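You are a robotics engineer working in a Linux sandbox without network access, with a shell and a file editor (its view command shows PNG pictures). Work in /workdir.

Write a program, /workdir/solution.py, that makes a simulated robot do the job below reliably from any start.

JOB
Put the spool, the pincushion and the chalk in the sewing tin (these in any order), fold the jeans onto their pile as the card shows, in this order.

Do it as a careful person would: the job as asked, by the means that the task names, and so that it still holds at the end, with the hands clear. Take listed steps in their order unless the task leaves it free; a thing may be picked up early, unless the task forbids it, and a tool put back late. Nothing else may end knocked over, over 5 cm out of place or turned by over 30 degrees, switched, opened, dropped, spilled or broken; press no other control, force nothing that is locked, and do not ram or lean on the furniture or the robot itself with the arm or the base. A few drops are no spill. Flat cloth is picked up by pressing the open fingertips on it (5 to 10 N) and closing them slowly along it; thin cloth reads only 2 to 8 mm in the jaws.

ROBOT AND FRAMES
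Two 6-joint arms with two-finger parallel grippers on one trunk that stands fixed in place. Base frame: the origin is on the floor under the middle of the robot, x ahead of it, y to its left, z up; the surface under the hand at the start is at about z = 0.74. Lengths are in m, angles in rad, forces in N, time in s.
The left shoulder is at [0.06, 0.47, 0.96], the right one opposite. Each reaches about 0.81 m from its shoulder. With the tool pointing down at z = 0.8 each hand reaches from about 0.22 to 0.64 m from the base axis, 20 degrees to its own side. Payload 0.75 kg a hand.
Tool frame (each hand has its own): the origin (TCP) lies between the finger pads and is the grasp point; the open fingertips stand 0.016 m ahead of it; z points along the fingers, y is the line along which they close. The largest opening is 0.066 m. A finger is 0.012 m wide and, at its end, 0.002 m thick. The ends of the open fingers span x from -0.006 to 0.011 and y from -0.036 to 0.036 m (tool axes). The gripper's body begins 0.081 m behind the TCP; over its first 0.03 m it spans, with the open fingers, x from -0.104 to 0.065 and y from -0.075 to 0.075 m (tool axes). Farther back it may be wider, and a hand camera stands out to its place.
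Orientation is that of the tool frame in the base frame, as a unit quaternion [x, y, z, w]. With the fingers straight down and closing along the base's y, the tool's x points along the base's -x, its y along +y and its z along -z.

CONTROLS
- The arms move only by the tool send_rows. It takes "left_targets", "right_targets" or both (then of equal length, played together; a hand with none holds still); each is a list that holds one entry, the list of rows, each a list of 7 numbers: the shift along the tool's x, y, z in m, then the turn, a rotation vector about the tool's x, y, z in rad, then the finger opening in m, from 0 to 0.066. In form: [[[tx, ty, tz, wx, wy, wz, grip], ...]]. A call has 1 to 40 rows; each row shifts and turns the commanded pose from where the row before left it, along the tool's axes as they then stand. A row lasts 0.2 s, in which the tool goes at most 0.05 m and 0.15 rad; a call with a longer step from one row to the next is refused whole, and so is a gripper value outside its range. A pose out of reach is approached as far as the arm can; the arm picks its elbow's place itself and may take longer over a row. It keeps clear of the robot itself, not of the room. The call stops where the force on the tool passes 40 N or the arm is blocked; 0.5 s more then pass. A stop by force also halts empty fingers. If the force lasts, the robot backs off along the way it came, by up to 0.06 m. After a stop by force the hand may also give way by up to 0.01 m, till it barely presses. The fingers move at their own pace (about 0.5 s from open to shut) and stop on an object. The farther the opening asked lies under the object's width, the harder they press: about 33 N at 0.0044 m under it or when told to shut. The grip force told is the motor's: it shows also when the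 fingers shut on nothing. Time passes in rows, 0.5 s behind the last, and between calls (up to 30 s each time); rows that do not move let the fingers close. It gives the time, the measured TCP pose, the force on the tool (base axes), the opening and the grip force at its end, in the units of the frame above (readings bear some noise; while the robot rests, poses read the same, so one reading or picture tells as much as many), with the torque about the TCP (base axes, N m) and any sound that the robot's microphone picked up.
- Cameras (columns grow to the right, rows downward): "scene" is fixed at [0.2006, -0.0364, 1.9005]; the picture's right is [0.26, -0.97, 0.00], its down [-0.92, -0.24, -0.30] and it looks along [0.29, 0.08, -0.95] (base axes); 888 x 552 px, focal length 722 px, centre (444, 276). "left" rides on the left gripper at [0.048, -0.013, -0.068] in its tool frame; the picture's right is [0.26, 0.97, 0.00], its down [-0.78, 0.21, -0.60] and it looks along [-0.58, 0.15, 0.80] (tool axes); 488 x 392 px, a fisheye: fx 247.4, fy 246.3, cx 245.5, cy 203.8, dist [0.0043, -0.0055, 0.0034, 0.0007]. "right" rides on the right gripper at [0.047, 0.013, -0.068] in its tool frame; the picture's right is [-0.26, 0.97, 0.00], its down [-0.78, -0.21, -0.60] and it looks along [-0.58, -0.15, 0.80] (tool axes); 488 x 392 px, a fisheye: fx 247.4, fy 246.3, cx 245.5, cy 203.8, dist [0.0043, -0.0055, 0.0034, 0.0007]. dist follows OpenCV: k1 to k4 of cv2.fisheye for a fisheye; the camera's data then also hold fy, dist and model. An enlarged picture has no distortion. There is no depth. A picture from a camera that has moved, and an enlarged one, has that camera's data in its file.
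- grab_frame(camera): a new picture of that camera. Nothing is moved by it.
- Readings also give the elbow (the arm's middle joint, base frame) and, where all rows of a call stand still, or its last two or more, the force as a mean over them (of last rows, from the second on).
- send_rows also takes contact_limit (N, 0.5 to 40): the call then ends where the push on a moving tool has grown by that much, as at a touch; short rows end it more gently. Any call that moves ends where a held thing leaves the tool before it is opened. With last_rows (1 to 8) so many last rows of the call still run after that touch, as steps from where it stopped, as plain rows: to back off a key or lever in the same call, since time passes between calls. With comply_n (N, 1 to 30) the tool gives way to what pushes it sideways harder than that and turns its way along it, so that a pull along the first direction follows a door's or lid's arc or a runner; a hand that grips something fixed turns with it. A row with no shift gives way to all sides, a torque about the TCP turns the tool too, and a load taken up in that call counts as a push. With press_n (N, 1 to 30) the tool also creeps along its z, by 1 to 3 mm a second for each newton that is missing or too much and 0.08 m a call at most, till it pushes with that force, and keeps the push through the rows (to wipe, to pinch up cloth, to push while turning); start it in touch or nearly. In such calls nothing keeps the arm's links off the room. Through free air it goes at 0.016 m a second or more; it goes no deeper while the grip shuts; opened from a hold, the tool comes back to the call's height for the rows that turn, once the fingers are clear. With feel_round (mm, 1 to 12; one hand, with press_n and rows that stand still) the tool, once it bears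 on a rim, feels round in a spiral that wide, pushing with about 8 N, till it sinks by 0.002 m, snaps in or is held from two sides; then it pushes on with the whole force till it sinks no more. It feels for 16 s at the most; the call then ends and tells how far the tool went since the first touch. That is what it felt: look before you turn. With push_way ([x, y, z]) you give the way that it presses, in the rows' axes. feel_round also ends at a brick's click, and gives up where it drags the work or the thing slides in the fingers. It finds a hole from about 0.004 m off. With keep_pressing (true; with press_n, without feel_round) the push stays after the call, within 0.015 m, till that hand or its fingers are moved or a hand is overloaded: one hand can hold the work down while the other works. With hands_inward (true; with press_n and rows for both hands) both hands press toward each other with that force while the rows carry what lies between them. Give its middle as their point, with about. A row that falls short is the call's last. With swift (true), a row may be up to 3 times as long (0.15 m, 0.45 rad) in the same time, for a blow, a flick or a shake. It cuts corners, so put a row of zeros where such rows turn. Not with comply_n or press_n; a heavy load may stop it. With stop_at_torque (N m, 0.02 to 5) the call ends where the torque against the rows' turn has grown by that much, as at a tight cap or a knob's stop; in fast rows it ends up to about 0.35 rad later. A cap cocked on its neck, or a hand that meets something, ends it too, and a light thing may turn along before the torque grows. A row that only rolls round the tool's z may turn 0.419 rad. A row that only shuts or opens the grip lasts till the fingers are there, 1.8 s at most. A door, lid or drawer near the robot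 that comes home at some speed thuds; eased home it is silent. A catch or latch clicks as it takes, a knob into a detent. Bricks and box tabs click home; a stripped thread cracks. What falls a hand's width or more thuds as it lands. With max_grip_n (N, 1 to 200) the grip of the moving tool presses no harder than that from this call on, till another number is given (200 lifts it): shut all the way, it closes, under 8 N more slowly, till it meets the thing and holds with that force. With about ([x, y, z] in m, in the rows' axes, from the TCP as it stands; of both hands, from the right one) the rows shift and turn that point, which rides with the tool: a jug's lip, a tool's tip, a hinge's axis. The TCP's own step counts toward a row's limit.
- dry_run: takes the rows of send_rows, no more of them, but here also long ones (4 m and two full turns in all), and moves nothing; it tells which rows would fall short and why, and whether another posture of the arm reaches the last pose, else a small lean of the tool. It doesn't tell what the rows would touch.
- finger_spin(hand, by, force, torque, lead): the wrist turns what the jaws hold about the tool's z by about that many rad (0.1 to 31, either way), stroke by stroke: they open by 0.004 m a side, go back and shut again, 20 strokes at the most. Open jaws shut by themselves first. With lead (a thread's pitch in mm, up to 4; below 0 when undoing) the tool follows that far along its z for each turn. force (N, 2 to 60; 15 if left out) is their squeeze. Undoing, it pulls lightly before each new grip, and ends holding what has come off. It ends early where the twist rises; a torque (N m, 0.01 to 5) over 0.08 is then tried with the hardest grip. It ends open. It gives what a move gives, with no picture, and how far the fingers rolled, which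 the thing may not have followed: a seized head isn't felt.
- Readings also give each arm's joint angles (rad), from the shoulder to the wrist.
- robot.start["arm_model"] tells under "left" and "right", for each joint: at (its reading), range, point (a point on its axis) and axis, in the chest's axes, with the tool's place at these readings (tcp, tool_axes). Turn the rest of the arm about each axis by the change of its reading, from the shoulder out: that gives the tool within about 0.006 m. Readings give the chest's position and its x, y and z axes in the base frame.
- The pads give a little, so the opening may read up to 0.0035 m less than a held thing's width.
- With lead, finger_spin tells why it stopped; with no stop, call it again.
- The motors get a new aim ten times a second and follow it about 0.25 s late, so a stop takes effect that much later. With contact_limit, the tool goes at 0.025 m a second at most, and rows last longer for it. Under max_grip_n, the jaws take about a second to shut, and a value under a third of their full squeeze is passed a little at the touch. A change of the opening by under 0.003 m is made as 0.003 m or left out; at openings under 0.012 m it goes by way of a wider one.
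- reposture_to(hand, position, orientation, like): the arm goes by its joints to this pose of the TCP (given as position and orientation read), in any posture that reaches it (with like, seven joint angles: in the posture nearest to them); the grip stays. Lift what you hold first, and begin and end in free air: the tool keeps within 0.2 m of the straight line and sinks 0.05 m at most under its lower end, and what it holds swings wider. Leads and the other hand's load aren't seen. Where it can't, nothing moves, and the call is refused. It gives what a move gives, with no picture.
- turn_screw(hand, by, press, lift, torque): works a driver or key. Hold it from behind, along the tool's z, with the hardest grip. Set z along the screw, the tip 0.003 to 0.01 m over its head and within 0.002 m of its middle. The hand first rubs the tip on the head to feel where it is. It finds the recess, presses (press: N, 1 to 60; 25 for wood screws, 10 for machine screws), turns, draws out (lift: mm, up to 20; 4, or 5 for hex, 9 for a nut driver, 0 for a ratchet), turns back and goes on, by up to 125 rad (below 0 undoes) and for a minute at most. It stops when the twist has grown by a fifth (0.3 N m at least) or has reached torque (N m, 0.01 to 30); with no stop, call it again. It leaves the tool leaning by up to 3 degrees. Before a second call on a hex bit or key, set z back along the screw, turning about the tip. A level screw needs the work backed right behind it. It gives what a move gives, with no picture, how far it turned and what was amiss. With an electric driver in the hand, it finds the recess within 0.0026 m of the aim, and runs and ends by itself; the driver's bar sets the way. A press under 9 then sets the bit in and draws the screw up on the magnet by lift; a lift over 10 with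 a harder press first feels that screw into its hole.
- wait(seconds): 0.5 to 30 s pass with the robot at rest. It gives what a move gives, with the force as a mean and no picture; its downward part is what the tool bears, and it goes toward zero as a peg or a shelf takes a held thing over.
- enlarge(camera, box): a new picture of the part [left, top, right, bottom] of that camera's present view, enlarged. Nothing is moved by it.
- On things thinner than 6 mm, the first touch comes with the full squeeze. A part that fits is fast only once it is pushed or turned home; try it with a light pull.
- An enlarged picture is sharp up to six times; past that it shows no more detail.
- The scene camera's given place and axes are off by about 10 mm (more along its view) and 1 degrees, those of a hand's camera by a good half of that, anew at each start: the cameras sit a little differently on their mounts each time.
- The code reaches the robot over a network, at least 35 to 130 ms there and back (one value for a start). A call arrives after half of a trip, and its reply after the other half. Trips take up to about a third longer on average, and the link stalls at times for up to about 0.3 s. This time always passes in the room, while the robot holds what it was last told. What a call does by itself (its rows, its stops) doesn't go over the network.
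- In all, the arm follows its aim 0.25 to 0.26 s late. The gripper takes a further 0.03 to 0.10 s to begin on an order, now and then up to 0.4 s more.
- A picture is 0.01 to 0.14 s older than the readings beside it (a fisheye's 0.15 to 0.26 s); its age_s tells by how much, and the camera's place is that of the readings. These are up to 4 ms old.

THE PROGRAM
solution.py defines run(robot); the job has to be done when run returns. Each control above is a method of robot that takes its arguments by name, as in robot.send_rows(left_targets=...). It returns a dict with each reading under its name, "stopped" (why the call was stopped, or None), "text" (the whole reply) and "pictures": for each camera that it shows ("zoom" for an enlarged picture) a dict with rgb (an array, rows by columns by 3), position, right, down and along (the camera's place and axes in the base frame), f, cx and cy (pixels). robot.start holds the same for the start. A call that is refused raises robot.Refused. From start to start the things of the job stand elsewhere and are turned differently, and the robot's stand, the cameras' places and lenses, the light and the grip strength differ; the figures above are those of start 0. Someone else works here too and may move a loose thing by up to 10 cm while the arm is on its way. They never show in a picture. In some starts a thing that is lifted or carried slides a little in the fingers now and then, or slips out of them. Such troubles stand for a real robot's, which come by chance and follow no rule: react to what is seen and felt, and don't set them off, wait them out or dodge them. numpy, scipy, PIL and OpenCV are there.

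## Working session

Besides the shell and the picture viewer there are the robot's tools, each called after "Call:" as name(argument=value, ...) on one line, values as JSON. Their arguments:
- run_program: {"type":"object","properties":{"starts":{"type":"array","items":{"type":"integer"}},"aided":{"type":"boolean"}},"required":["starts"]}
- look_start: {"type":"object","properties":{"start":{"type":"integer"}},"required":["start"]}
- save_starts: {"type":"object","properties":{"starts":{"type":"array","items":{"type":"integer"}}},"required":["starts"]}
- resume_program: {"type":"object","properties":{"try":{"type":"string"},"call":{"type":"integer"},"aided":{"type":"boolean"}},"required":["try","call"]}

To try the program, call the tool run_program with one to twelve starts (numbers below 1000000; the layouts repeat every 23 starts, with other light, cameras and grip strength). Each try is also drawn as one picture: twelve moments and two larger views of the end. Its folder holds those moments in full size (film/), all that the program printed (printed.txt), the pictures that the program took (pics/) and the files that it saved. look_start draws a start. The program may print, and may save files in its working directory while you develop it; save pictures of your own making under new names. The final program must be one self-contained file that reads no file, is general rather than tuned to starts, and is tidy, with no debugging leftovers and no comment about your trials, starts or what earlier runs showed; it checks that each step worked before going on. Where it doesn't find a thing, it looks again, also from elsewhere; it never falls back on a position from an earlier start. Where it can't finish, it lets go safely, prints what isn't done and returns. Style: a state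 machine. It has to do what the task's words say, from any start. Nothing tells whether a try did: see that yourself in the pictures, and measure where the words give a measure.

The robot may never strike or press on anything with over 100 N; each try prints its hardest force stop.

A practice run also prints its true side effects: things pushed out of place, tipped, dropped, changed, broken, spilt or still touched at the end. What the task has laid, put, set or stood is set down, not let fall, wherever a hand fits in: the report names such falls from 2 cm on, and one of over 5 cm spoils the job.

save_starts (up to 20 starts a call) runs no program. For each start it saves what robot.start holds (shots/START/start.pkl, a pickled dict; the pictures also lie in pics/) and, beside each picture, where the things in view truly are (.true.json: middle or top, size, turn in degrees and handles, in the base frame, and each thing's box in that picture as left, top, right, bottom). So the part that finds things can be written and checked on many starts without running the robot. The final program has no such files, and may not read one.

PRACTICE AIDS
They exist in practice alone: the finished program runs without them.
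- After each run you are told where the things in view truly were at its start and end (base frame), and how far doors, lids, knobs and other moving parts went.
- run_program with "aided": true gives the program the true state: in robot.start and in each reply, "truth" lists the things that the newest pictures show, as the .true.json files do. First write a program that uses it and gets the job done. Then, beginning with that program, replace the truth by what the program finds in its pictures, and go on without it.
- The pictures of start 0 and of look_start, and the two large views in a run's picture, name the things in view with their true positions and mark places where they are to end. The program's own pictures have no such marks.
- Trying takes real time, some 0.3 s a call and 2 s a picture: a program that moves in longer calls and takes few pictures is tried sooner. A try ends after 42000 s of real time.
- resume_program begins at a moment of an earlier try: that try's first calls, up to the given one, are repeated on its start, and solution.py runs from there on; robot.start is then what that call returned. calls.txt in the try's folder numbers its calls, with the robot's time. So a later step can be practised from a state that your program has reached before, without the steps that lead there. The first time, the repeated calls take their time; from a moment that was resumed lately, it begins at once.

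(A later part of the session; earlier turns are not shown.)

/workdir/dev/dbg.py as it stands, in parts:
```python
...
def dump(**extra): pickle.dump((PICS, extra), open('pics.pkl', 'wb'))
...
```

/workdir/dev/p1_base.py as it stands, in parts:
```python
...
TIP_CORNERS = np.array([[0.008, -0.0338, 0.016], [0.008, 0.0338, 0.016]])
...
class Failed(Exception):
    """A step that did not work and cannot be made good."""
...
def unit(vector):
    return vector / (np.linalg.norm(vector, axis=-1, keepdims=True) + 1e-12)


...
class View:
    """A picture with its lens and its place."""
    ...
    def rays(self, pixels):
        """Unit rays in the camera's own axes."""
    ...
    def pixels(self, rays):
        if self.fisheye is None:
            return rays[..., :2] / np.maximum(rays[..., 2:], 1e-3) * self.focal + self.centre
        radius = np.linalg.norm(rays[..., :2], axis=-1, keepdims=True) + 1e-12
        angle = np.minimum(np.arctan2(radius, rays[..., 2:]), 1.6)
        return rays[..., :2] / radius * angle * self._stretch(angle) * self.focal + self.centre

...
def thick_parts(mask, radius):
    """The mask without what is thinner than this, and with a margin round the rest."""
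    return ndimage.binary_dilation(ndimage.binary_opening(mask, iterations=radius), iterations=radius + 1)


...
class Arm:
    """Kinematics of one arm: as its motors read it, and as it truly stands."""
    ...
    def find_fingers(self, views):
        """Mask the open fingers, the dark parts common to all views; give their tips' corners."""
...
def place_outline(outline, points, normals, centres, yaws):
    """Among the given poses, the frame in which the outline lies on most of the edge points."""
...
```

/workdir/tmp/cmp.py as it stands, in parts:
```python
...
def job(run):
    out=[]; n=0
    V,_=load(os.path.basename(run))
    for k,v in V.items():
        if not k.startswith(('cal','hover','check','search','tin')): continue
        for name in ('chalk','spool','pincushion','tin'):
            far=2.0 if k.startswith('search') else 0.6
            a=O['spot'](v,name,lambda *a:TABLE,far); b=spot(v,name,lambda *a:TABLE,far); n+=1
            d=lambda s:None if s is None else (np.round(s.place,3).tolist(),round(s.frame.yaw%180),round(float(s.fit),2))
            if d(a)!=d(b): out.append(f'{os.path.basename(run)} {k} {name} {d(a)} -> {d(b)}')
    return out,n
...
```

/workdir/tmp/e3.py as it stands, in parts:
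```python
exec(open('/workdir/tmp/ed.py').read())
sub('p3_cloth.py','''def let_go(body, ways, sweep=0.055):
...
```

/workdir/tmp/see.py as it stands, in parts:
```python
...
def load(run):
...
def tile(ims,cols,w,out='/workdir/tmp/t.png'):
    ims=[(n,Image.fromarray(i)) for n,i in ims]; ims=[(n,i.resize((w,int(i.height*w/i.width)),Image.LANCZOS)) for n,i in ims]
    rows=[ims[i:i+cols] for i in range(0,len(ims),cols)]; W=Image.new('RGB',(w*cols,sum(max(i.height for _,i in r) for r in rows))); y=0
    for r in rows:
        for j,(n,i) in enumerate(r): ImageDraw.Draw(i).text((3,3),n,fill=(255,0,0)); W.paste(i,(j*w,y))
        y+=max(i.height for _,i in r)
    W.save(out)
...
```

View /workdir/tmp/t.png

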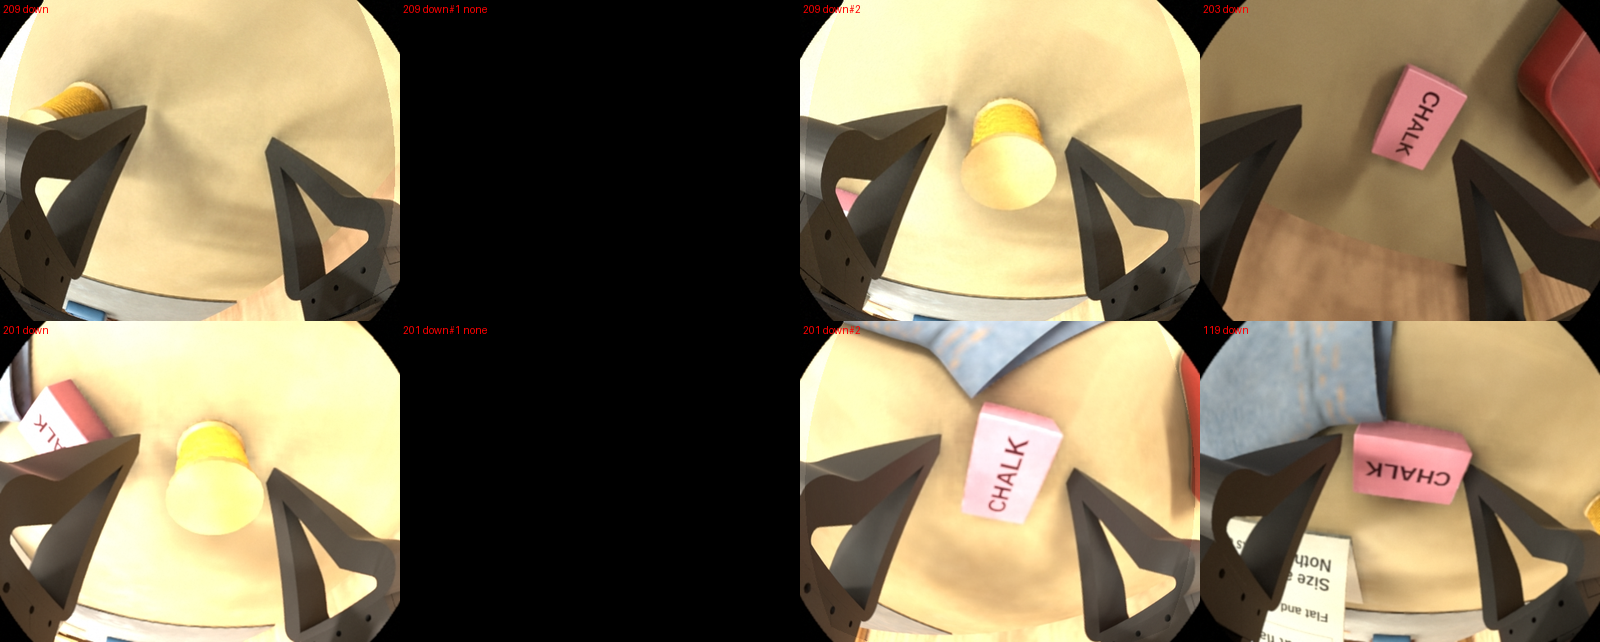

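```bash
cd /workdir && cat dev/p1_base.py
```

```text
"""Stow the sewing things in their tin, then fold the jeans onto their pile.

The job runs as a state machine (see Job). The arms first calibrate themselves on the outline of
the spread jeans; from then on all places are in the frame that this calibration gives, in metres.
"""
from collections import Counter

import cv2
import numpy as np
from scipy import ndimage
from scipy.spatial.transform import Rotation

# ---------------------------------------------------------------- the robot and the things

SIDES = ("left", "right")
OUTWARD = {"left": 1.0, "right": -1.0}
TABLE = 0.74
OPEN = 0.066
LONGEST_ROW = (0.0498, 0.1495)               # shift and turn
TIP = np.array([0.0025, 0.0, 0.016])         # middle between the fingertips, in the tool frame
TIP_CORNERS = np.array([[0.008, -0.0338, 0.016], [0.008, 0.0338, 0.016]])
# One finger as a wedge, in the tool frame, with its pad at y = 0.
FINGER = np.array([(x, y, z) for z in np.linspace(-0.07, 0.018, 6)
                   for x in (-0.003 + 0.3 * (z - 0.034), 0.013 + 0.15 * (0.018 - z))
                   for y in (-0.002, 0.005 + 0.5 * (0.018 - z))])
UPPER_ARM, FOREARM, HAND = np.array([0.06, 0.0, 0.3]), 0.3, 0.1997
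UP = np.array([0.0, 0.0, 1.0])
NEAREST = 0.232                              # a low hand keeps this far ahead, off the robot's stand

# One half of the spread jeans: u across from the centre line, v along from the hems.
HALF = np.array([
    (0.0, 0.4765), (0.0105, 0.4695), (0.0185, 0.4565), (0.023, 0.4315), (0.0315, 0.3855),
    (0.039, 0.3435), (0.0485, 0.29), (0.0575, 0.224), (0.0665, 0.15), (0.0745, 0.085),
    (0.0825, 0.0), (0.188, 0.0), (0.187, 0.05), (0.1835, 0.115), (0.1795, 0.2), (0.178, 0.255),
    (0.1795, 0.32), (0.182, 0.37), (0.1825, 0.4565), (0.1785, 0.4665), (0.1685, 0.48),
    (0.1685, 0.4955), (0.1585, 0.5395), (0.152, 0.5595), (0.138, 0.5935), (0.127, 0.614),
    (0.125, 0.6255), (0.1255, 0.644), (0.0, 0.644)])
SPREAD = np.vstack([HALF, HALF[-2:0:-1] * [-1, 1]])
LENGTH = 0.644
CLOTH_MIDDLE, CLOTH_EDGE_RADIUS = TABLE + 0.0045, 0.0035


class Failed(Exception):
    """A step that did not work and cannot be made good."""


# ---------------------------------------------------------------- geometry

def turn(vector):
    return cv2.Rodrigues(np.asarray(vector, float))[0]


def turn_between(a, b):
    """The rotation vector, in the axes of a, that takes a to b."""
    return Rotation.from_matrix(a.T @ b).as_rotvec()


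def about_y(angle):
    c, s = np.cos(angle), np.sin(angle)
    return np.array([[c, 0, s], [0, 1, 0], [-s, 0, c]])


def about_z(angle):
    c, s = np.cos(angle), np.sin(angle)
    return np.array([[c, -s, 0], [s, c, 0], [0, 0, 1]])


def unit(vector):
    return vector / (np.linalg.norm(vector, axis=-1, keepdims=True) + 1e-12)


def heading(vector):
    return float(np.degrees(np.arctan2(vector[1], vector[0])))


def direction(degrees):
    return np.array([np.cos(np.radians(degrees)), np.sin(np.radians(degrees))])


def wrap(degrees, period=360.0):
    return (degrees + period / 2) % period - period / 2


def at_height(xy, z):
    xy = np.asarray(xy, float)[..., :2]
    return np.concatenate([xy, np.full_like(xy[..., :1], z)], -1)


def leaning(lean, toward):
    x, y = direction(toward)
    return turn(np.radians(lean) * np.array([y, -x, 0.0]))


def pointing_down(yaw=0.0, lean=0.0, toward=0.0):
    """Tool axes with the camera looking along `yaw` and the fingers leaning along `toward`."""
    return leaning(lean, toward) @ about_z(np.radians(yaw)) @ np.diag([-1.0, 1.0, -1.0])


class Frame:
    """Flat coordinates on the table: an origin and the heading of the first axis."""

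    def __init__(self, origin, yaw):
        self.origin, self.yaw = np.array(origin[:2], float), float(yaw)
        self.axes = about_z(np.radians(yaw))[:2, :2]

    def out(self, local):
        return np.asarray(local, float) @ self.axes.T + self.origin

    def into(self, world):
        return (np.asarray(world, float)[..., :2] - self.origin) @ self.axes


def nearest_on_outline(outline, points, normals):
    """Foot, outward normal and distance of the nearest side that faces the same way as each point."""
    sides = np.roll(outline, -1, 0) - outline
    facing = unit(sides[:, ::-1] * [1, -1])
    share = np.clip(((points[:, None] - outline) * sides).sum(-1) / (sides ** 2).sum(1), 0, 1)
    feet = outline + share[..., None] * sides
    distance = np.linalg.norm(points[:, None] - feet, axis=-1) + (normals @ facing.T < 0.6)
    side, index = distance.argmin(1), np.arange(len(points))
    return feet[index, side], facing[side], distance[index, side]


# ---------------------------------------------------------------- pictures

def is_white(colours):
    return np.min(colours, -1) > 240


def washed_out(colours, blueness):
    """Where bright light turns denim white: the patches of white whose rim is mostly blue."""
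    white = is_white(colours) & (np.abs(blueness) <= 0.015)
    labels, count = ndimage.label(white)
    rim = ndimage.grey_dilation(labels, size=5) * ~white
    blue, bare = (np.bincount(rim[sign * blueness > 0.015], minlength=count + 1) for sign in (1, -1))
    return white & (blue > bare)[labels]


class View:
    """A picture with its lens and its place."""

    def __init__(self, picture):
        self.rgb = np.asarray(picture["rgb"])
        self.place = np.array(picture["position"], float)
        u, _, vt = np.linalg.svd(np.array([picture[k] for k in ("right", "down", "along")], float).T)
        self.axes = u @ vt
        self.focal = np.array([picture["f"], picture.get("fy", picture["f"])], float)
        self.centre = np.array([picture["cx"], picture["cy"]], float) - 0.5
        self.fisheye = picture["dist"] if picture.get("model") == "fisheye" else None
        self.smooth = cv2.GaussianBlur(self.rgb.astype(np.float32), (0, 0), 0.8)
        red, green, blue = np.moveaxis(self.smooth, -1, 0)
        self.blueness = (blue - red) / (blue + red + 30)
        self.blueness[washed_out(self.smooth, self.blueness)] = 0.03
        self.redness = (red - green) / (red + green + 10)
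        self.yellowness = (green - blue) / (green + blue + 10)
        self.light = self.smooth.mean(-1)
        self.clear = np.ones(self.light.shape, bool)
        self.joints = None

    def _stretch(self, angle):
        return 1 + sum(k * angle ** (2 * i + 2) for i, k in enumerate(self.fisheye))

    def rays(self, pixels):
        """Unit rays in the camera's own axes."""
        flat = (np.asarray(pixels, float) - self.centre) / self.focal
        if self.fisheye is None:
            return unit(np.concatenate([flat, np.ones_like(flat[..., :1])], -1))
        radius = angle = np.linalg.norm(flat, axis=-1, keepdims=True) + 1e-12
        for _ in range(3):
            angle = radius / self._stretch(angle)
        return np.concatenate([flat / radius * np.sin(angle), np.cos(angle)], -1)

    def pixels(self, rays):
        if self.fisheye is None:
            return rays[..., :2] / np.maximum(rays[..., 2:], 1e-3) * self.focal + self.centre
        radius = np.linalg.norm(rays[..., :2], axis=-1, keepdims=True) + 1e-12
        angle = np.minimum(np.arctan2(radius, rays[..., 2:]), 1.6)
        return rays[..., :2] / radius * angle * self._stretch(angle) * self.focal + self.centre

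    def project(self, points):
        return self.pixels((np.asarray(points, float) - self.place) @ self.axes)

    def onto(self, pixels, z):
        """Where the pixels' rays meet the level z."""
        return meet_level(self.place, self.rays(pixels) @ self.axes.T, z)

    def sample(self, image, pixels, outside=0.0):
        where = [pixels[..., 1], pixels[..., 0]]
        return ndimage.map_coordinates(np.asarray(image, np.float32), where, order=1, cval=outside)

    def hide(self, points):
        """Leave out the part of the picture that a convex body covers."""
        hull = cv2.convexHull(self.project(points).astype(np.int32))
        self.clear = self.clear & (cv2.fillConvexPoly(np.zeros(self.clear.shape, np.uint8), hull, 1) == 0)

    def cloth_edges(self, count=260):
        """Pixels where denim meets the bare table, and the way out of the denim at each."""
        contours = cv2.findContours((self.blueness > 0).astype(np.uint8), cv2.RETR_LIST,
                                    cv2.CHAIN_APPROX_NONE)[0]
        pixels = np.concatenate([np.zeros((0, 2))] + [c[::2, 0] for c in contours if len(c) > 40])
        slope_y, slope_x = np.gradient(cv2.GaussianBlur(self.blueness, (0, 0), 1.5))
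        normals = -unit(np.stack([self.sample(slope_x, pixels), self.sample(slope_y, pixels)], -1))
        across = pixels[:, None] + np.arange(-5, 5.1, 0.5)[:, None] * normals[:, None]
        profile = self.sample(self.blueness, across)
        inner, outer = profile[:, :3].mean(1), profile[:, -3:].mean(1)
        good = (inner > 0.04) & (outer < -0.04) & (inner - outer > 0.12)
        good &= self.sample(self.light * self.clear, across).min(1, initial=255) > 35
        share = np.clip((profile - outer[:, None]) / (inner - outer + 1e-6)[:, None], 0, 1)
        pixels = pixels + (share.sum(1) * 0.5 - 5.25)[:, None] * normals
        chosen = np.flatnonzero(good)[::max(1, round(good.sum() / count))]
        return pixels[chosen], normals[chosen]


def thick_parts(mask, radius):
    """The mask without what is thinner than this, and with a margin round the rest."""
    return ndimage.binary_dilation(ndimage.binary_opening(mask, iterations=radius), iterations=radius + 1)


def meet_level(place, rays, z):
    return place[:2] + rays[..., :2] * (z - place[2]) / np.minimum(rays[..., 2:], -1e-3)


def overlaid(picture, enlarged):
    """The picture with an enlargement of the same view laid over the part that it shows."""
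    whole, part = View(picture), View(enlarged)
    pixels = np.moveaxis(np.indices(whole.light.shape)[::-1], 0, -1)
    where = part.pixels(whole.rays(pixels)).astype(np.float32)
    rgb = cv2.remap(part.rgb, where, None, cv2.INTER_LINEAR, whole.rgb.copy(), cv2.BORDER_TRANSPARENT)
    return {**picture, "rgb": rgb}


class Edges:
    """The denim's edges in one view, kept as rays so that the view's place can be refined."""

    def __init__(self, view, count=260):
        pixels, normals = view.cloth_edges(count)
        self.view = view
        self.rays = view.rays(pixels)
        self.beside = view.rays(pixels + 2 * normals[:, ::-1] * [1, -1])

    def on_level(self, place, axes, z):
        """Points, outward normals, the outline's bulge seen at this slant, and the error expected."""
        rays = self.rays @ axes.T
        points = meet_level(place, rays, z)
        normals = unit(meet_level(place, self.beside @ axes.T, z) - points)[:, ::-1] * [1, -1]
        steep = np.maximum(-rays[:, 2], 0.05)
        slant = np.abs((normals * rays[:, :2]).sum(1)) / steep
        bulge = CLOTH_EDGE_RADIUS * (np.hypot(1, slant) - 1)
        pixel = (place[2] - z) / steep / self.view.focal[0]
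        error = 0.0005 + 0.7 * pixel * np.hypot(1, slant) + 0.001 * slant + (steep < 0.33)
        return points - normals * bulge[:, None], normals, error


# ---------------------------------------------------------------- an arm and its calibration

class Arm:
    """Kinematics of one arm: as its motors read it, and as it truly stands."""

    # joint offsets, base shift, base tilt, tool shift, camera shift, camera turn
    SPREAD_OF_ERRORS = np.repeat([0.025, 0.003, 0.005, 0.003, 0.0055, 0.009], [6, 3, 2, 3, 3, 3])
    FRICTION = np.array([0.002, 0.012, 0.0085, 0.0, 0.0037, 0.0])   # how far a moving joint trails
    SOFTNESS = 0.0085                                               # of shoulder and elbow, rad per N m

    def __init__(self, side, start):
        self.side = side
        self.shoulder = np.array([0.06, 0.47 * OUTWARD[side], 0.96])
        self.errors = np.zeros(len(self.SPREAD_OF_ERRORS))
        self.grip = OPEN
        self.lag = np.zeros(6)
        self.fingers = None
        place, axes = self.forward(self.joints(start))
        view = View(start["pictures"][side])
        self.mount = axes.T @ (view.place - place), axes.T @ view.axes

    def joints(self, reply):
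        mirror = -OUTWARD[self.side]
        return np.array(reply[self.side + "_joint angles"])[[0, 1, 3, 4, 5, 6]] * [mirror, 1, 1, mirror, 1, mirror]

    def forward(self, joints):
        axes = about_z(joints[0]) @ about_y(joints[1])
        place = self.shoulder + axes @ UPPER_ARM
        axes = axes @ about_y(joints[2])
        place = place + FOREARM * axes[:, 2]
        axes = axes @ about_z(joints[3]) @ about_y(joints[4]) @ about_z(joints[5])
        return place + HAND * axes[:, 2], axes

    def inverse(self, place, axes):
        wrist = place - HAND * axes[:, 2] - self.shoulder
        upper, crook = np.linalg.norm(UPPER_ARM), np.arctan2(UPPER_ARM[0], UPPER_ARM[2])
        bend = np.arccos(np.clip((wrist @ wrist - upper ** 2 - FOREARM ** 2) / (2 * upper * FOREARM), -1, 1))
        swing = np.arctan2(wrist[1], wrist[0])
        raise_ = (np.arctan2(np.hypot(*wrist[:2]), wrist[2]) - crook
                  - np.arctan2(FOREARM * np.sin(bend), upper + FOREARM * np.cos(bend)))
        rest = (about_z(swing) @ about_y(raise_ + bend + crook)).T @ axes
        return np.array([swing, raise_, bend + crook, np.arctan2(rest[1, 2], rest[0, 2]),
                         np.arccos(np.clip(rest[2, 2], -1, 1)), np.arctan2(rest[2, 1], -rest[2, 0])])

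    def feel_lag(self, reply):
        """Learn from the force reading how far shoulder and elbow stand from their aims."""
        joints = self.joints(reply)
        place, axes = self.forward(joints)
        wrist, plane = place - HAND * axes[:, 2] - self.shoulder, about_z(joints[0])
        levers = np.array([wrist, wrist - plane @ about_y(joints[1]) @ UPPER_ARM])
        self.lag[1:3] = self.SOFTNESS * np.cross(levers, reply[self.side + "_ft_force"]) @ plane[:, 1]

    def aim(self, joints):
        """The pose that the motors are told, for the arm to sag and trail onto these readings."""
        forearm = np.sin(joints[1] + joints[2])
        sag = [0, 0.011 * (np.sin(joints[1] + 0.2) + forearm), 0.006 * forearm, 0, 0, 0]
        return self.forward(joints - sag - self.lag)

    def _base(self, errors):
        return turn([errors[9], errors[10], 0.0])

    def tool(self, joints, errors=None):
        """The true pose of the TCP at these readings."""
        errors = self.errors if errors is None else errors
        place, axes = self.forward(joints + errors[:6])
        base = self._base(errors)
        return self.shoulder + errors[6:9] + base @ (place + axes @ errors[11:14] - self.shoulder), base @ axes

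    def camera_on_tool(self, errors):
        return self.mount[0] + errors[14:17], turn(errors[17:20]) @ self.mount[1]

    def camera(self, joints, errors=None):
        errors = self.errors if errors is None else errors
        place, axes = self.tool(joints, errors)
        shift, turned = self.camera_on_tool(errors)
        return place + axes @ shift, axes @ turned

    def readings_for(self, tip, axes):
        """The joint readings at which the fingertips truly have this pose."""
        base = self._base(self.errors)
        place = self.shoulder + base.T @ (tip - axes @ (TIP + self.errors[11:14]) - self.shoulder - self.errors[6:9])
        return self.inverse(place, base.T @ axes) - self.errors[:6]

    def reaches(self, tip, axes):
        joints = self.readings_for(tip, axes)
        return joints[1] < 1.17 and joints[2] > 0.48 and joints[4] < 2.12

    def outward(self, point):
        return heading(np.asarray(point)[:2] - self.shoulder[:2])

    def within_reach(self, tip, axes, most=60):
        """These axes, leaned away from the shoulder by as little as the reach needs."""
        for lean in np.arange(0, most, 1.0):
            leaned = leaning(lean, self.outward(tip)) @ axes
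            if self.reaches(tip, leaned):
                return leaned
        raise Failed(f"a place is out of the {self.side} arm's reach")

    def find_fingers(self, views):
        """Mask the open fingers, the dark parts common to all views; give their tips' corners."""
        light = np.median([view.light for view in views], 0)
        probe = views[0]
        seen = lambda point: probe.pixels((np.asarray(point) - self.mount[0]) @ self.mount[1])
        corners, levels = [], []
        for corner in TIP_CORNERS:
            aim, root = seen(corner), seen([0.005, corner[1] * 1.25, -0.012]).astype(int)
            way = unit(aim - seen([0.004, corner[1] * 1.15, 0.004]))
            left, top = aim.astype(int) - 50
            window = light[top:top + 100, left:left + 100]
            dark = np.percentile(light[root[1] - 12:root[1] + 13, root[0] - 12:root[0] + 13], 60)
            levels.append((min(dark, np.percentile(window, 8) * 1.5 + 10) + np.percentile(window, 70)) / 2)
            labels = ndimage.label(window < levels[-1])[0]
            sizes = np.bincount(labels.ravel())[1:]
            if not len(sizes):
                raise Failed(f"the {self.side} camera does not show its fingers")
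            points = np.argwhere(labels == sizes.argmax() + 1)[:, ::-1]
            reach = points @ way
            corners.append(points[reach > reach.max() - 0.8].mean(0) + [left, top])
        self.fingers = thick_parts(light < min(levels), 2)
        return probe.rays(np.array(corners))


def place_outline(outline, points, normals, centres, yaws):
    """Among the given poses, the frame in which the outline lies on most of the edge points."""
    cell, corner = 0.004, outline.min(0) - 0.06
    shape = np.ceil((outline.max(0) + 0.06 - corner) / cell).astype(int)
    grid = corner + cell * (np.indices(shape).reshape(2, -1).T + 0.5)
    distances = [nearest_on_outline(outline, grid, np.tile(direction(45 * k), (len(grid), 1)))[2] for k in range(8)]
    fit = np.clip(1 - np.reshape(distances, (8, *shape)) / 0.03, 0, 1)
    middle = (outline.min(0) + outline.max(0)) / 2
    best = (-1.0, None)
    for yaw in yaws:
        axes = Frame((0, 0), yaw).axes
        local = normals @ axes
        sector = np.round(np.arctan2(local[:, 1], local[:, 0]) / (np.pi / 4)).astype(int) % 8
        cells = (((points - centres[:, None]) @ axes + middle - corner) / cell).astype(int)
        score = fit[sector, np.clip(cells[..., 0], 0, shape[0] - 1), np.clip(cells[..., 1], 0, shape[1] - 1)].sum(1)
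        if score.max() > best[0]:
            best = score.max(), Frame(centres[score.argmax()] - axes @ middle, yaw)
    return best[1]


def solve(misfits, values, associate, gates):
    """Robust Gauss-Newton: `associate` pairs the edges anew within each gate, `misfits` weighs them."""
    for gate in gates:
        pairs = associate(values, gate)
        base, robust = misfits(values, pairs)
        slopes = np.array([(misfits(values + 1e-5 * step, pairs)[0] - base) / 1e-5 for step in np.eye(len(values))]).T
        change = np.zeros(len(values))
        for _ in range(4):
            weight = np.where(robust, (1 + ((base + slopes @ change) / (gate * 150)) ** 2) ** -0.5, 1.0)
            change = -np.linalg.lstsq(slopes * weight[:, None], base * weight, rcond=None)[0]
        values = values + change
    return values, associate(values, gates[-1])


def pair_edges(edges, place, axes, jeans, gate):
    """The edges' rays that come within the gate of the spread jeans' outline, each with the side it meets."""
    points, normals, error = edges.on_level(place, axes, CLOTH_MIDDLE)
    feet, facing, distance = nearest_on_outline(SPREAD, jeans.into(points), normals @ jeans.axes)
    near = (distance < gate + 2 * error) & (error < 0.01)
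    bulge = points - meet_level(place, edges.rays @ axes.T, CLOTH_MIDDLE)
    return edges.rays[near], (feet - bulge @ jeans.axes)[near], facing[near], 2.5 * error[near]


def edge_misfits(pairs, place, axes, jeans):
    """How far each ray lands off its side of the outline, in units of the error expected."""
    rays, feet, facing, error = pairs
    return ((jeans.into(meet_level(place, rays @ axes.T, CLOTH_MIDDLE)) - feet) * facing).sum(1) / error


GATES = (0.045, 0.035, 0.025, 0.018, 0.012, 0.008, 0.005, 0.004, 0.003)


def calibrate_arms(arms, views):
    """Fit both arms' errors and the jeans' frame to the views; give the frame and the share that fits."""
    corners = {arm.side: arm.find_fingers(views[arm.side]) for arm in arms}
    for arm in arms:
        for view in views[arm.side]:
            view.clear = ~arm.fingers
    edges = [(k, Edges(view)) for k, arm in enumerate(arms) for view in views[arm.side]]
    seen = [e.on_level(*arms[k].camera(e.view.joints, 0 * arms[k].errors), CLOTH_MIDDLE) for k, e in edges]
    points, normals, error = (np.concatenate(part) for part in zip(*seen))
    sure = np.flatnonzero(error < 0.006)
    if len(sure) < 400:
        return None, 0.0
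    sure = sure[::len(sure) // 400]
    centres = np.mgrid[0.28:0.62:0.012, -0.22:0.22:0.012].reshape(2, -1).T
    rough = place_outline(SPREAD, points[sure], normals[sure], centres, np.arange(-30, 31, 3))
    spread = Arm.SPREAD_OF_ERRORS

    def unpack(values):
        return values[:-3].reshape(2, -1), Frame(values[-3:-1], np.degrees(values[-1]))

    def associate(values, gate):
        errors, jeans = unpack(values)
        return [pair_edges(e, *arms[k].camera(e.view.joints, errors[k]), jeans, gate) for k, e in edges]

    def misfits(values, pairs):
        errors, jeans = unpack(values)
        parts = [edge_misfits(p, *arms[k].camera(e.view.joints, errors[k]), jeans) for (k, e), p in zip(edges, pairs)]
        loose = sum(map(len, parts))
        for arm, error in zip(arms, errors):
            shift, axes = arm.camera_on_tool(error)
            parts += [(unit((TIP_CORNERS - shift) @ axes) - corners[arm.side]).ravel() / 0.004, error / spread]
        parts = np.concatenate(parts)
        return parts, np.arange(len(parts)) < loose

    values = np.r_[np.zeros(2 * len(spread)), rough.origin, np.radians(rough.yaw)]
    values, pairs = solve(misfits, values, associate, GATES)
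    errors, jeans = unpack(values)
    shares = []
    for k, arm in enumerate(arms):
        arm.errors = errors[k]
        for view in views[arm.side]:
            view.place, view.axes = arm.camera(view.joints)
        own = [(e, p) for (j, e), p in zip(edges, pairs) if j == k]
        shares.append(sum(len(p[0]) for _, p in own) / max(1, sum(len(e.rays) for e, _ in own)))
    return jeans, min(shares)


def calibrate_scene(view, jeans):
    """The fixed camera's true place and axes, or None if it sees too little of the jeans."""
    edges = Edges(view, 700)
    pose = lambda values: (view.place + values[:3], turn(values[3:]) @ view.axes)

    def misfits(values, pairs):
        parts = np.r_[edge_misfits(pairs, *pose(values), jeans), values / np.repeat([0.012, 0.018], 3)]
        return parts, np.arange(len(parts)) < len(parts) - 6

    values, pairs = solve(misfits, np.zeros(6), lambda v, gate: pair_edges(edges, *pose(v), jeans, gate), GATES)
    return pose(values) if len(pairs[0]) > 150 else None


def find_spread(views, guess):
    """The frame of the spread jeans, near the guess, and the share of their edges that fits it."""
    edges = [Edges(view, 400) for view in views]
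    seen = [e.on_level(e.view.place, e.view.axes, CLOTH_MIDDLE) for e in edges]
    points, normals, error = (np.concatenate(part) for part in zip(*seen))
    points, normals = points[error < 0.006], normals[error < 0.006]
    if len(points) < 150:
        return guess, 0.0
    centres = guess.out((0, LENGTH / 2)) + np.mgrid[-0.12:0.121:0.012, -0.12:0.121:0.012].reshape(2, -1).T
    rough = place_outline(SPREAD, points[::2], normals[::2], centres, guess.yaw + np.arange(-15, 16, 3))
    frame = lambda values: Frame(values[:2], np.degrees(values[2]))

    def associate(values, gate):
        return [pair_edges(e, e.view.place, e.view.axes, frame(values), gate) for e in edges]

    def misfits(values, pairs):
        parts = np.concatenate([edge_misfits(p, v.place, v.axes, frame(values)) for v, p in zip(views, pairs)])
        return parts, np.ones(len(parts), bool)

    jeans = frame(solve(misfits, np.r_[rough.origin, np.radians(rough.yaw)], associate, GATES[2:-2])[0])
    local = jeans.into(points)
    own = (np.abs(local[:, 0]) < 0.25) & (local[:, 1] > -0.015) & (local[:, 1] < LENGTH + 0.05)
    distance = nearest_on_outline(SPREAD, local[own], normals[own] @ jeans.axes)[2]
    return jeans, float(np.mean(distance < 0.012)) if own.sum() > 100 else 0.0
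```

```bash
cd /workdir && cat tmp/see.py | head -30; cat tmp/mock.py | head -40; ls shots/0; ls runs/022_start203/pics | head -30; ls runs | wc -l
```

```text
"""see.py cols width run:tag[,tag..] ...   tag@z -> orthophoto in the jeans frame"""
import sys,pickle,glob
exec(open('/workdir/dev/p1_base.py').read())
from PIL import Image, ImageDraw
def load(run):
    P,extra=pickle.load(open(glob.glob(f'/workdir/runs/{run}*/pics.pkl' if '_' not in run else f'/workdir/runs/{run}/pics.pkl')[0],'rb')); out={}
    for tag,d in P:
        pic=dict(rgb=d['rgb'],position=d['place'],right=d['axes'][:,0],down=d['axes'][:,1],along=d['axes'][:,2],f=d['focal'][0],fy=d['focal'][1],cx=d['centre'][0]+.5,cy=d['centre'][1]+.5)
        if d['fisheye'] is not None: pic.update(model='fisheye',dist=d['fisheye'])
        v=View(pic); v.clear=np.unpackbits(d['clear'])[:v.light.size].reshape(v.light.shape).astype(bool); v.joints=d['joints']
        k=tag;i=1
        while k in out: i+=1;k=f'{tag}#{i}'
        out[k]=v
    return out,extra
def ortho(v,J,z,box=(-0.23,0.05,-0.04,0.69),res=0.001):
    U,V=np.meshgrid(np.arange(box[1],box[0],-res),np.arange(box[3],box[2],-res),indexing='ij')
    u=v.project(at_height(J.out(np.stack([U,V],-1)),z)).astype(np.float32)
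    return cv2.remap(v.rgb,u[...,0],u[...,1],cv2.INTER_CUBIC)
def tile(ims,cols,w,out='/workdir/tmp/t.png'):
    ims=[(n,Image.fromarray(i)) for n,i in ims]; ims=[(n,i.resize((w,int(i.height*w/i.width)),Image.LANCZOS)) for n,i in ims]
    rows=[ims[i:i+cols] for i in range(0,len(ims),cols)]; W=Image.new('RGB',(w*cols,sum(max(i.height for _,i in r) for r in rows))); y=0
    for r in rows:
        for j,(n,i) in enumerate(r): ImageDraw.Draw(i).text((3,3),n,fill=(255,0,0)); W.paste(i,(j*w,y))
        y+=max(i.height for _,i in r)
    W.save(out)
if __name__=='__main__':
    ims=[]
    for a in sys.argv[3:]:
        runs,tags=a.split(':'); num,starts=runs.split('/')
        for s in starts.split(','):
"""mock.py starts : kinematic smoke test of the cloth states of solution.py (no cloth, no vision)"""
import sys,pickle,json,glob,os
os.chdir('/workdir'); exec(open('tmp/gaps.py').read().split("if __name__")[0]); TRUTH={int(n):{**truth(int(n)+23),**truth(n)} for n in sys.argv[1].split(',')}
os.makedirs('/tmp/mock',exist_ok=True); os.chdir('/tmp/mock')
G={}; exec(open('/workdir/solution.py').read(),G); globals().update({k:G[k] for k in ('np','Arm','turn','SIDES','Frame','View','heading')})
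class Fake:
    class Refused(Exception): pass
    def __init__(s,n):
        s.start=pickle.load(open(f'/workdir/shots/{n}/start.pkl','rb')); s.r=dict(s.start); s.arms={h:Arm(h,s.start) for h in SIDES}
        s.pose={h:a.forward(a.joints(s.start)) for h,a in s.arms.items()}; s.t=0; s.r['text']=''; s.r['stopped']=None; s.thick=0.005
    def send_rows(s,**kw):
        s.r=dict(s.r)
        for h in SIDES:
            if h+'_targets' not in kw: continue
            rows=kw[h+'_targets'][0]; assert len(rows)<=40; p,R=s.pose[h]
            for r in rows:
                assert np.linalg.norm(r[:3])<=0.05 and np.linalg.norm(r[3:6])<=0.15 and 0<=r[6]<=0.066,r
                p=p+R@r[:3]; R=R@turn(r[3:6]); q=s.arms[h].inverse(p,R)
                if np.linalg.norm(s.arms[h].forward(q)[0]-p)>0.003 or q[4]>2.2 or abs(q[5])>3.1 or abs(q[3])>3.1: print('  bad pose',h,np.round(p,3),np.round(q,2))
            s.pose[h]=p,R; m=-G['OUTWARD'][h]; q=q*[m,1,1,m,1,m]; s.r[h+'_joint angles']=[q[0],q[1],0,*q[2:]]; s.r[h+'_gripper_width']=max(s.thick,rows[-1][6]); s.r[h+'_ft_force']=[0,0,0]
        s.t+=0.5+0.2*len(rows); s.r['clock']=s.t
        return s.r
    def grab_frame(s,camera): return s.r
    def enlarge(s,camera,box=None): return dict(s.r,pictures={'zoom':s.start['pictures']['scene']})
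Job=G['Job']
for n,T in TRUTH.items():
    f=Fake(n); c=np.array(T['blue jeans']['own_corners'])[:,:2]; P=T.get('folded jeans',dict(centre=[0.41,-0.48],yaw=-90)); tin=T['sewing tin']
    def cal(job):
        job.jeans=Frame((c[0]+c[1])/2,heading(c[1]-c[0])); job.pile=Frame(P['centre'],P['yaw']+90); job.left_to_do=['jeans']
        job.seen['tin']=G['Sighting']('tin',G['SHAPES']['tin'][0],Frame(tin['centre'],tin['yaw']+90),0.74); job.withdraw(*SIDES); return job.find_jeans
    Job.calibrate=cal; G['find_spread']=lambda v,g:(g,1.0); G['near_seam_shift']=lambda *a:0.0; G['denim_share']=lambda *a:0.0
    G['Footprint'].end=lambda s:(s.frame.origin,s.frame.yaw,0.12)
    def box(s,*a): f.thick=0.014; return s.frame,np.array([0.235,0.18])
    G['Footprint'].box=box
    G['run'](f); L=open('log.txt').read(); print(n,'time',round(f.t),L[L.index('Traceback'):][:1500] if 'Traceback' in L else 'ok'); G['LOG']=open('log.txt','w')
pics
start.pkl
000_left.json
000_left.png
000_right.json
000_right.png
000_scene.json
000_scene.png
003_left.json
003_left.png
004_right.json
004_right.png
006_left.json
006_left.png
008_right.json
008_right.png
010_left.json
010_left.png
011_right.json
011_right.png
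013_left.json
013_left.png
014_right.json
014_right.png
017_left.json
017_left.png
018_right.json
018_right.png
020_left.json
020_left.png
021_right.json
021_right.png
150
```

```bash
cd /workdir && cat > tmp/tips.py <<'E'
"""tips.py : collect the calibration pictures of every run -> tmp/calviews.pkl (median/percentile images + mounts)"""
import pickle,glob,numpy as np,json,os,cv2,sys
from PIL import Image
out={}
for d in sorted(glob.glob('runs/*_start*')):
    n=int(d.split('start')[-1].split('_')[0]) if d.split('start')[-1].split('_')[0].isdigit() else None
    if n is None: continue
    if os.path.exists(d+'/pics.pkl'):
        try: P,_=pickle.load(open(d+'/pics.pkl','rb'))
        except Exception: continue
        for h in ('left','right'):
            v=[p for t,p in P if t.startswith('cal') and t.endswith(h[0]) and t[3:-1].isdigit()][:9]
            if len(v)==9: out[n,h]=(d,np.array([p['rgb'] for p in v]),v[0]['focal'],v[0]['centre'],v[0]['fisheye'])
    elif d.startswith('runs/022'):
        for h in ('left','right'):
            fs=sorted(glob.glob(d+f'/pics/*_{h}.png'))
            fs=[f for f in fs if not os.path.basename(f).startswith('000')][:9]
            j=json.load(open(fs[0][:-4]+'.json'))
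            out[n,h]=(d,np.array([np.array(Image.open(f).convert('RGB')) for f in fs]),np.array([j['f'],j['fy']]),np.array([j['cx'],j['cy']])-.5,j['dist'])
print(len(out), sorted({k[0] for k in out}))
pickle.dump(out,open('tmp/calviews.pkl','wb'))
E
python3 tmp/tips.py
```

```text
130 [0, 1, 2, 3, 4, 5, 6, 7, 8, 9, 10, 11, 12, 13, 14, 15, 16, 17, 18, 19, 20, 21, 22, 23, 26, 27, 28, 29, 35, 36, 37, 38, 100, 101, 102, 103, 104, 105, 106, 107, 108, 109, 110, 111, 112, 113, 114, 115, 116, 117, 118, 119, 120, 200, 201, 202, 203, 204, 205, 206, 207, 208, 209, 210, 211]
```

```bash
cd /workdir && cat > tmp/tips2.py <<'E'
import pickle,sys,os,json,glob
exec(open('/workdir/dev/p1_base.py').read())
from PIL import Image, ImageDraw
C=pickle.load(open('tmp/calviews.pkl','rb'))
S0=pickle.load(open('shots/0/start.pkl','rb'))
MOUNT={}
def arm_views(n,h):
    d,rgb,focal,centre,dist=C[n,h]
    arm=Arm(h,S0)
    if os.path.exists(d+'/pics.pkl'):
        if d not in MOUNT: MOUNT[d]=pickle.load(open(d+'/pics.pkl','rb'))[1].get('cal')
        if MOUNT[d]: arm.mount=MOUNT[d][h][1]
    views=[View(dict(rgb=r,position=[0,0,0],right=[1,0,0],down=[0,1,0],along=[0,0,1],f=focal[0],fy=focal[1],cx=centre[0]+.5,cy=centre[1]+.5,model='fisheye',dist=dist)) for r in rgb]
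    return arm,views
if __name__=='__main__':
    R={}
    for n,h in C:
        arm,views=arm_views(n,h)
        px=views[0].pixels(arm.find_fingers(views)); nom=views[0].pixels((TIP_CORNERS-arm.mount[0])@arm.mount[1])
        R[n,h]=px,nom
    pickle.dump(R,open('tmp/tips_old.pkl','wb'))
    D=np.array([(px-nom).ravel() for px,nom in R.values()]); K=list(R)
    print('sd',D.std(0),'med',np.median(D,0)); rel=D[:,:2]-D[:,2:]; print('rel sd',np.percentile(np.abs(rel),[50,90,99],axis=0))
    for i in np.argsort(-np.abs(rel).max(1))[:10]: print(K[i],np.round(D[i]),np.round(rel[i]))
    for i in np.argsort(-np.abs(D).max(1))[:6]: print('abs',K[i],np.round(D[i]),np.round(rel[i]))
E
python3 tmp/tips2.py
```

```text
sd [11.5008467   9.76037465  9.71984709  8.94367395] med [ 2.26894714 -0.51912195 -2.28783265  0.47974153]
rel sd [[ 8.02644429  2.40176556]
 [19.24199935  5.66229713]
 [38.68897708 12.28063947]]
(203, 'left') [ 48. -49. -13. -10.] [ 61. -38.]
(38, 'left') [-26. -17.  14.  -4.] [-40. -14.]
(10, 'right') [-14.   1.  21.  -8.] [-35.   9.]
(26, 'left') [-19.  -7.  12.   2.] [-31.  -9.]
(12, 'left') [  8.   8. -22.  -1.] [30.  9.]
(113, 'right') [ -7.  -2. -33.   1.] [26. -4.]
(1, 'left') [-18. -13.   8.  -7.] [-26.  -6.]
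(114, 'right') [-5. -0. 21. -3.] [-26.   3.]
(16, 'right') [ 12.  -2. -13.   6.] [25. -8.]
(101, 'left') [  9.  16. -14.  11.] [23.  6.]
abs (203, 'left') [ 48. -49. -13. -10.] [ 61. -38.]
abs (113, 'right') [ -7.  -2. -33.   1.] [26. -4.]
abs (116, 'left') [-32. -11. -16.  -8.] [-16.  -3.]
abs (106, 'left') [27. 16. 15. 14.] [12.  2.]
abs (5, 'left') [-18.  18. -27.  12.] [9. 6.]
abs (38, 'left') [-26. -17.  14.  -4.] [-40. -14.]
```

```bash
cd /workdir && cat > tmp/tips3.py <<'E'
exec(open('tmp/tips2.py').read().split("if __name__")[0])
exec(open('tmp/see.py').read().split("def tile")[1].split("if __name__")[0].join(["def tile",""]))
R=pickle.load(open('tmp/tips_old.pkl','rb')); ims=[]
for k in [(203,'left'),(38,'left'),(10,'right'),(26,'left')]:
    arm,views=arm_views(*k)
    for name,light in (('median',np.median([v.light for v in views],0)),('p85',np.percentile([v.light for v in views],85,0))):
        im=np.repeat(np.clip(light*1.5,0,255).astype(np.uint8)[...,None],3,-1).copy()
        for p in R[k][0]: cv2.circle(im,tuple(p.astype(int)),3,(255,0,0),1)
        for p in R[k][1]: cv2.circle(im,tuple(p.astype(int)),3,(0,255,0),1)
        ims.append((f'{k} {name}',im))
tile(ims,4,400)
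E
python3 tmp/tips3.py
```

```text
(no output)
```

View /workdir/tmp/t.png

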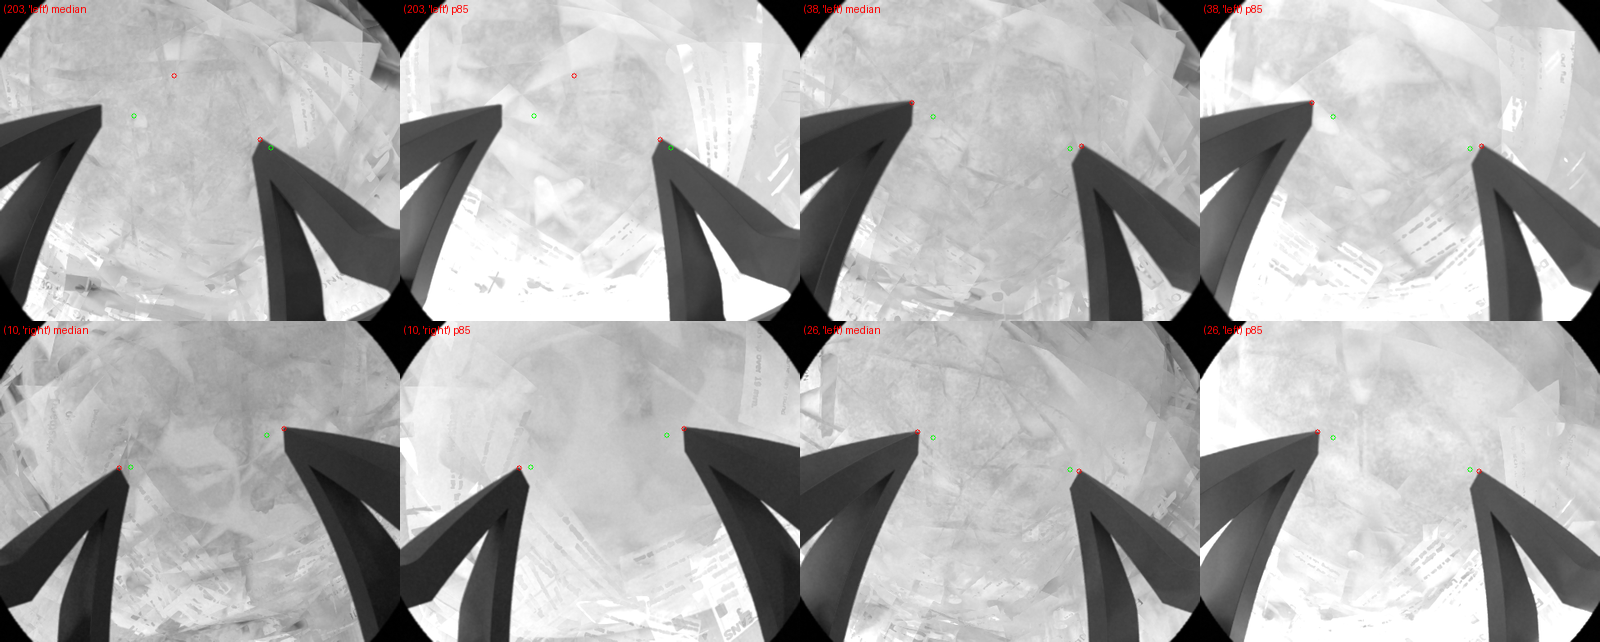

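```bash
cd /workdir && cat tmp/ed.py && python3 - <<'E'
exec(open('tmp/ed.py').read())
s=open('dev/p1_base.py').read()
a=s.index("    def find_fingers(self, views):"); b=s.index("def place_outline(")
new='''    def find_fingers(self, views):
        """Mask the open fingers, the dark parts common to all views; give their tips' corners."""
        light = np.median([view.light for view in views], 0)
        probe = views[0]
        seen = lambda point: probe.pixels((np.asarray(point) - self.mount[0]) @ self.mount[1])
        pixels = np.moveaxis(np.indices(light.shape)[::-1], 0, -1)
        corners, levels = [], []
        for corner in TIP_CORNERS:
            aim = seen(corner)
            way = unit(aim - seen([0.004, corner[1] * 1.15, 0.004]))
            near = np.linalg.norm(pixels - (aim - 25 * way), axis=-1) < 90
            split = cv2.threshold(light[near].astype(np.uint8), 0, 1, cv2.THRESH_OTSU)[0]
            dark, bright = light[near & (light <= split)], light[near & (light > split)]
            if min(len(dark), len(bright)) < 500:
                raise Failed(f"the {self.side} camera does not show its fingers")
            levels.append((np.median(dark) + np.median(bright)) / 2)
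            labels = ndimage.label(near & (light < levels[-1]))[0]
            points = pixels[labels == np.bincount(labels.ravel())[1:].argmax() + 1]
            reach = points @ way
            corners.append(points[reach > reach.max() - 0.8].mean(0))
        self.fingers = thick_parts(light < min(levels), 2)
        return probe.rays(np.array(corners))


'''
open('dev/p1_base.py','w').write(s[:a]+new+s[b:])
E
cat > tmp/tips4.py <<'E'
exec(open('tmp/tips2.py').read().split("if __name__")[0])
R=pickle.load(open('tmp/tips_old.pkl','rb')); out=[]; area=[]
for k in C:
    arm,views=arm_views(*k); px=views[0].pixels(arm.find_fingers(views)); out.append((np.abs(px-R[k][0]).max(),k,np.round(px-R[k][0],1).ravel(),np.round(px-R[k][1]).ravel())); area.append((arm.fingers.mean(),k))
out.sort(key=lambda r:-r[0])
for r in out[:8]: print(r[1:])
print(np.percentile([r[0] for r in out],[50,90,99]), sorted(area)[:3], sorted(area)[-3:])
E
python3 tmp/tips4.py
```

```text
def sub(f,a,b,n=1):
    f='/workdir/dev/'+f; s=open(f).read(); assert a in s,(f,a); open(f,'w').write(s.replace(a,b) if n==0 else s.replace(a,b,n))
def between(f,a,b,new):
    f='/workdir/dev/'+f; s=open(f).read(); i=s.index(a); j=s.index(b,i+1) if b else len(s); open(f,'w').write(s[:i]+new+s[j:])
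((203, 'left'), array([-89.5,  36.5,   0. ,   0. ]), array([-41., -12., -13., -10.]))
((5, 'left'), array([-0.2,  0.7,  1. ,  0.5]), array([-18.,  19., -26.,  13.]))
((114, 'left'), array([0., 0., 0., 1.]), array([ -7., -23.,  -8., -22.]))
((3, 'left'), array([0.5, 0.2, 1. , 0. ]), array([  2.,  -7., -13., -12.]))
((8, 'left'), array([-0.8,  0.3,  0. ,  0. ]), array([12., 25., -7., 18.]))
((205, 'left'), array([0.8, 0.7, 0. , 0. ]), array([  9., -10.,  13.,  -7.]))
((117, 'right'), array([0.5, 0.7, 0. , 0. ]), array([10.,  9., 10.,  9.]))
((23, 'right'), array([0. , 0. , 0.2, 0.7]), array([  2.,   4., -15.,   7.]))
[0.         0.66666667 1.        ] [(np.float64(0.25527977584476413), (10, 'right')), (np.float64(0.25584957343593173), (38, 'left')), (np.float64(0.25611094847775173), (5, 'left'))] [(np.float64(0.3438963700234192), (118, 'left')), (np.float64(0.3443093425894948), (113, 'right')), (np.float64(0.344325025092004), (3, 'left'))]
```

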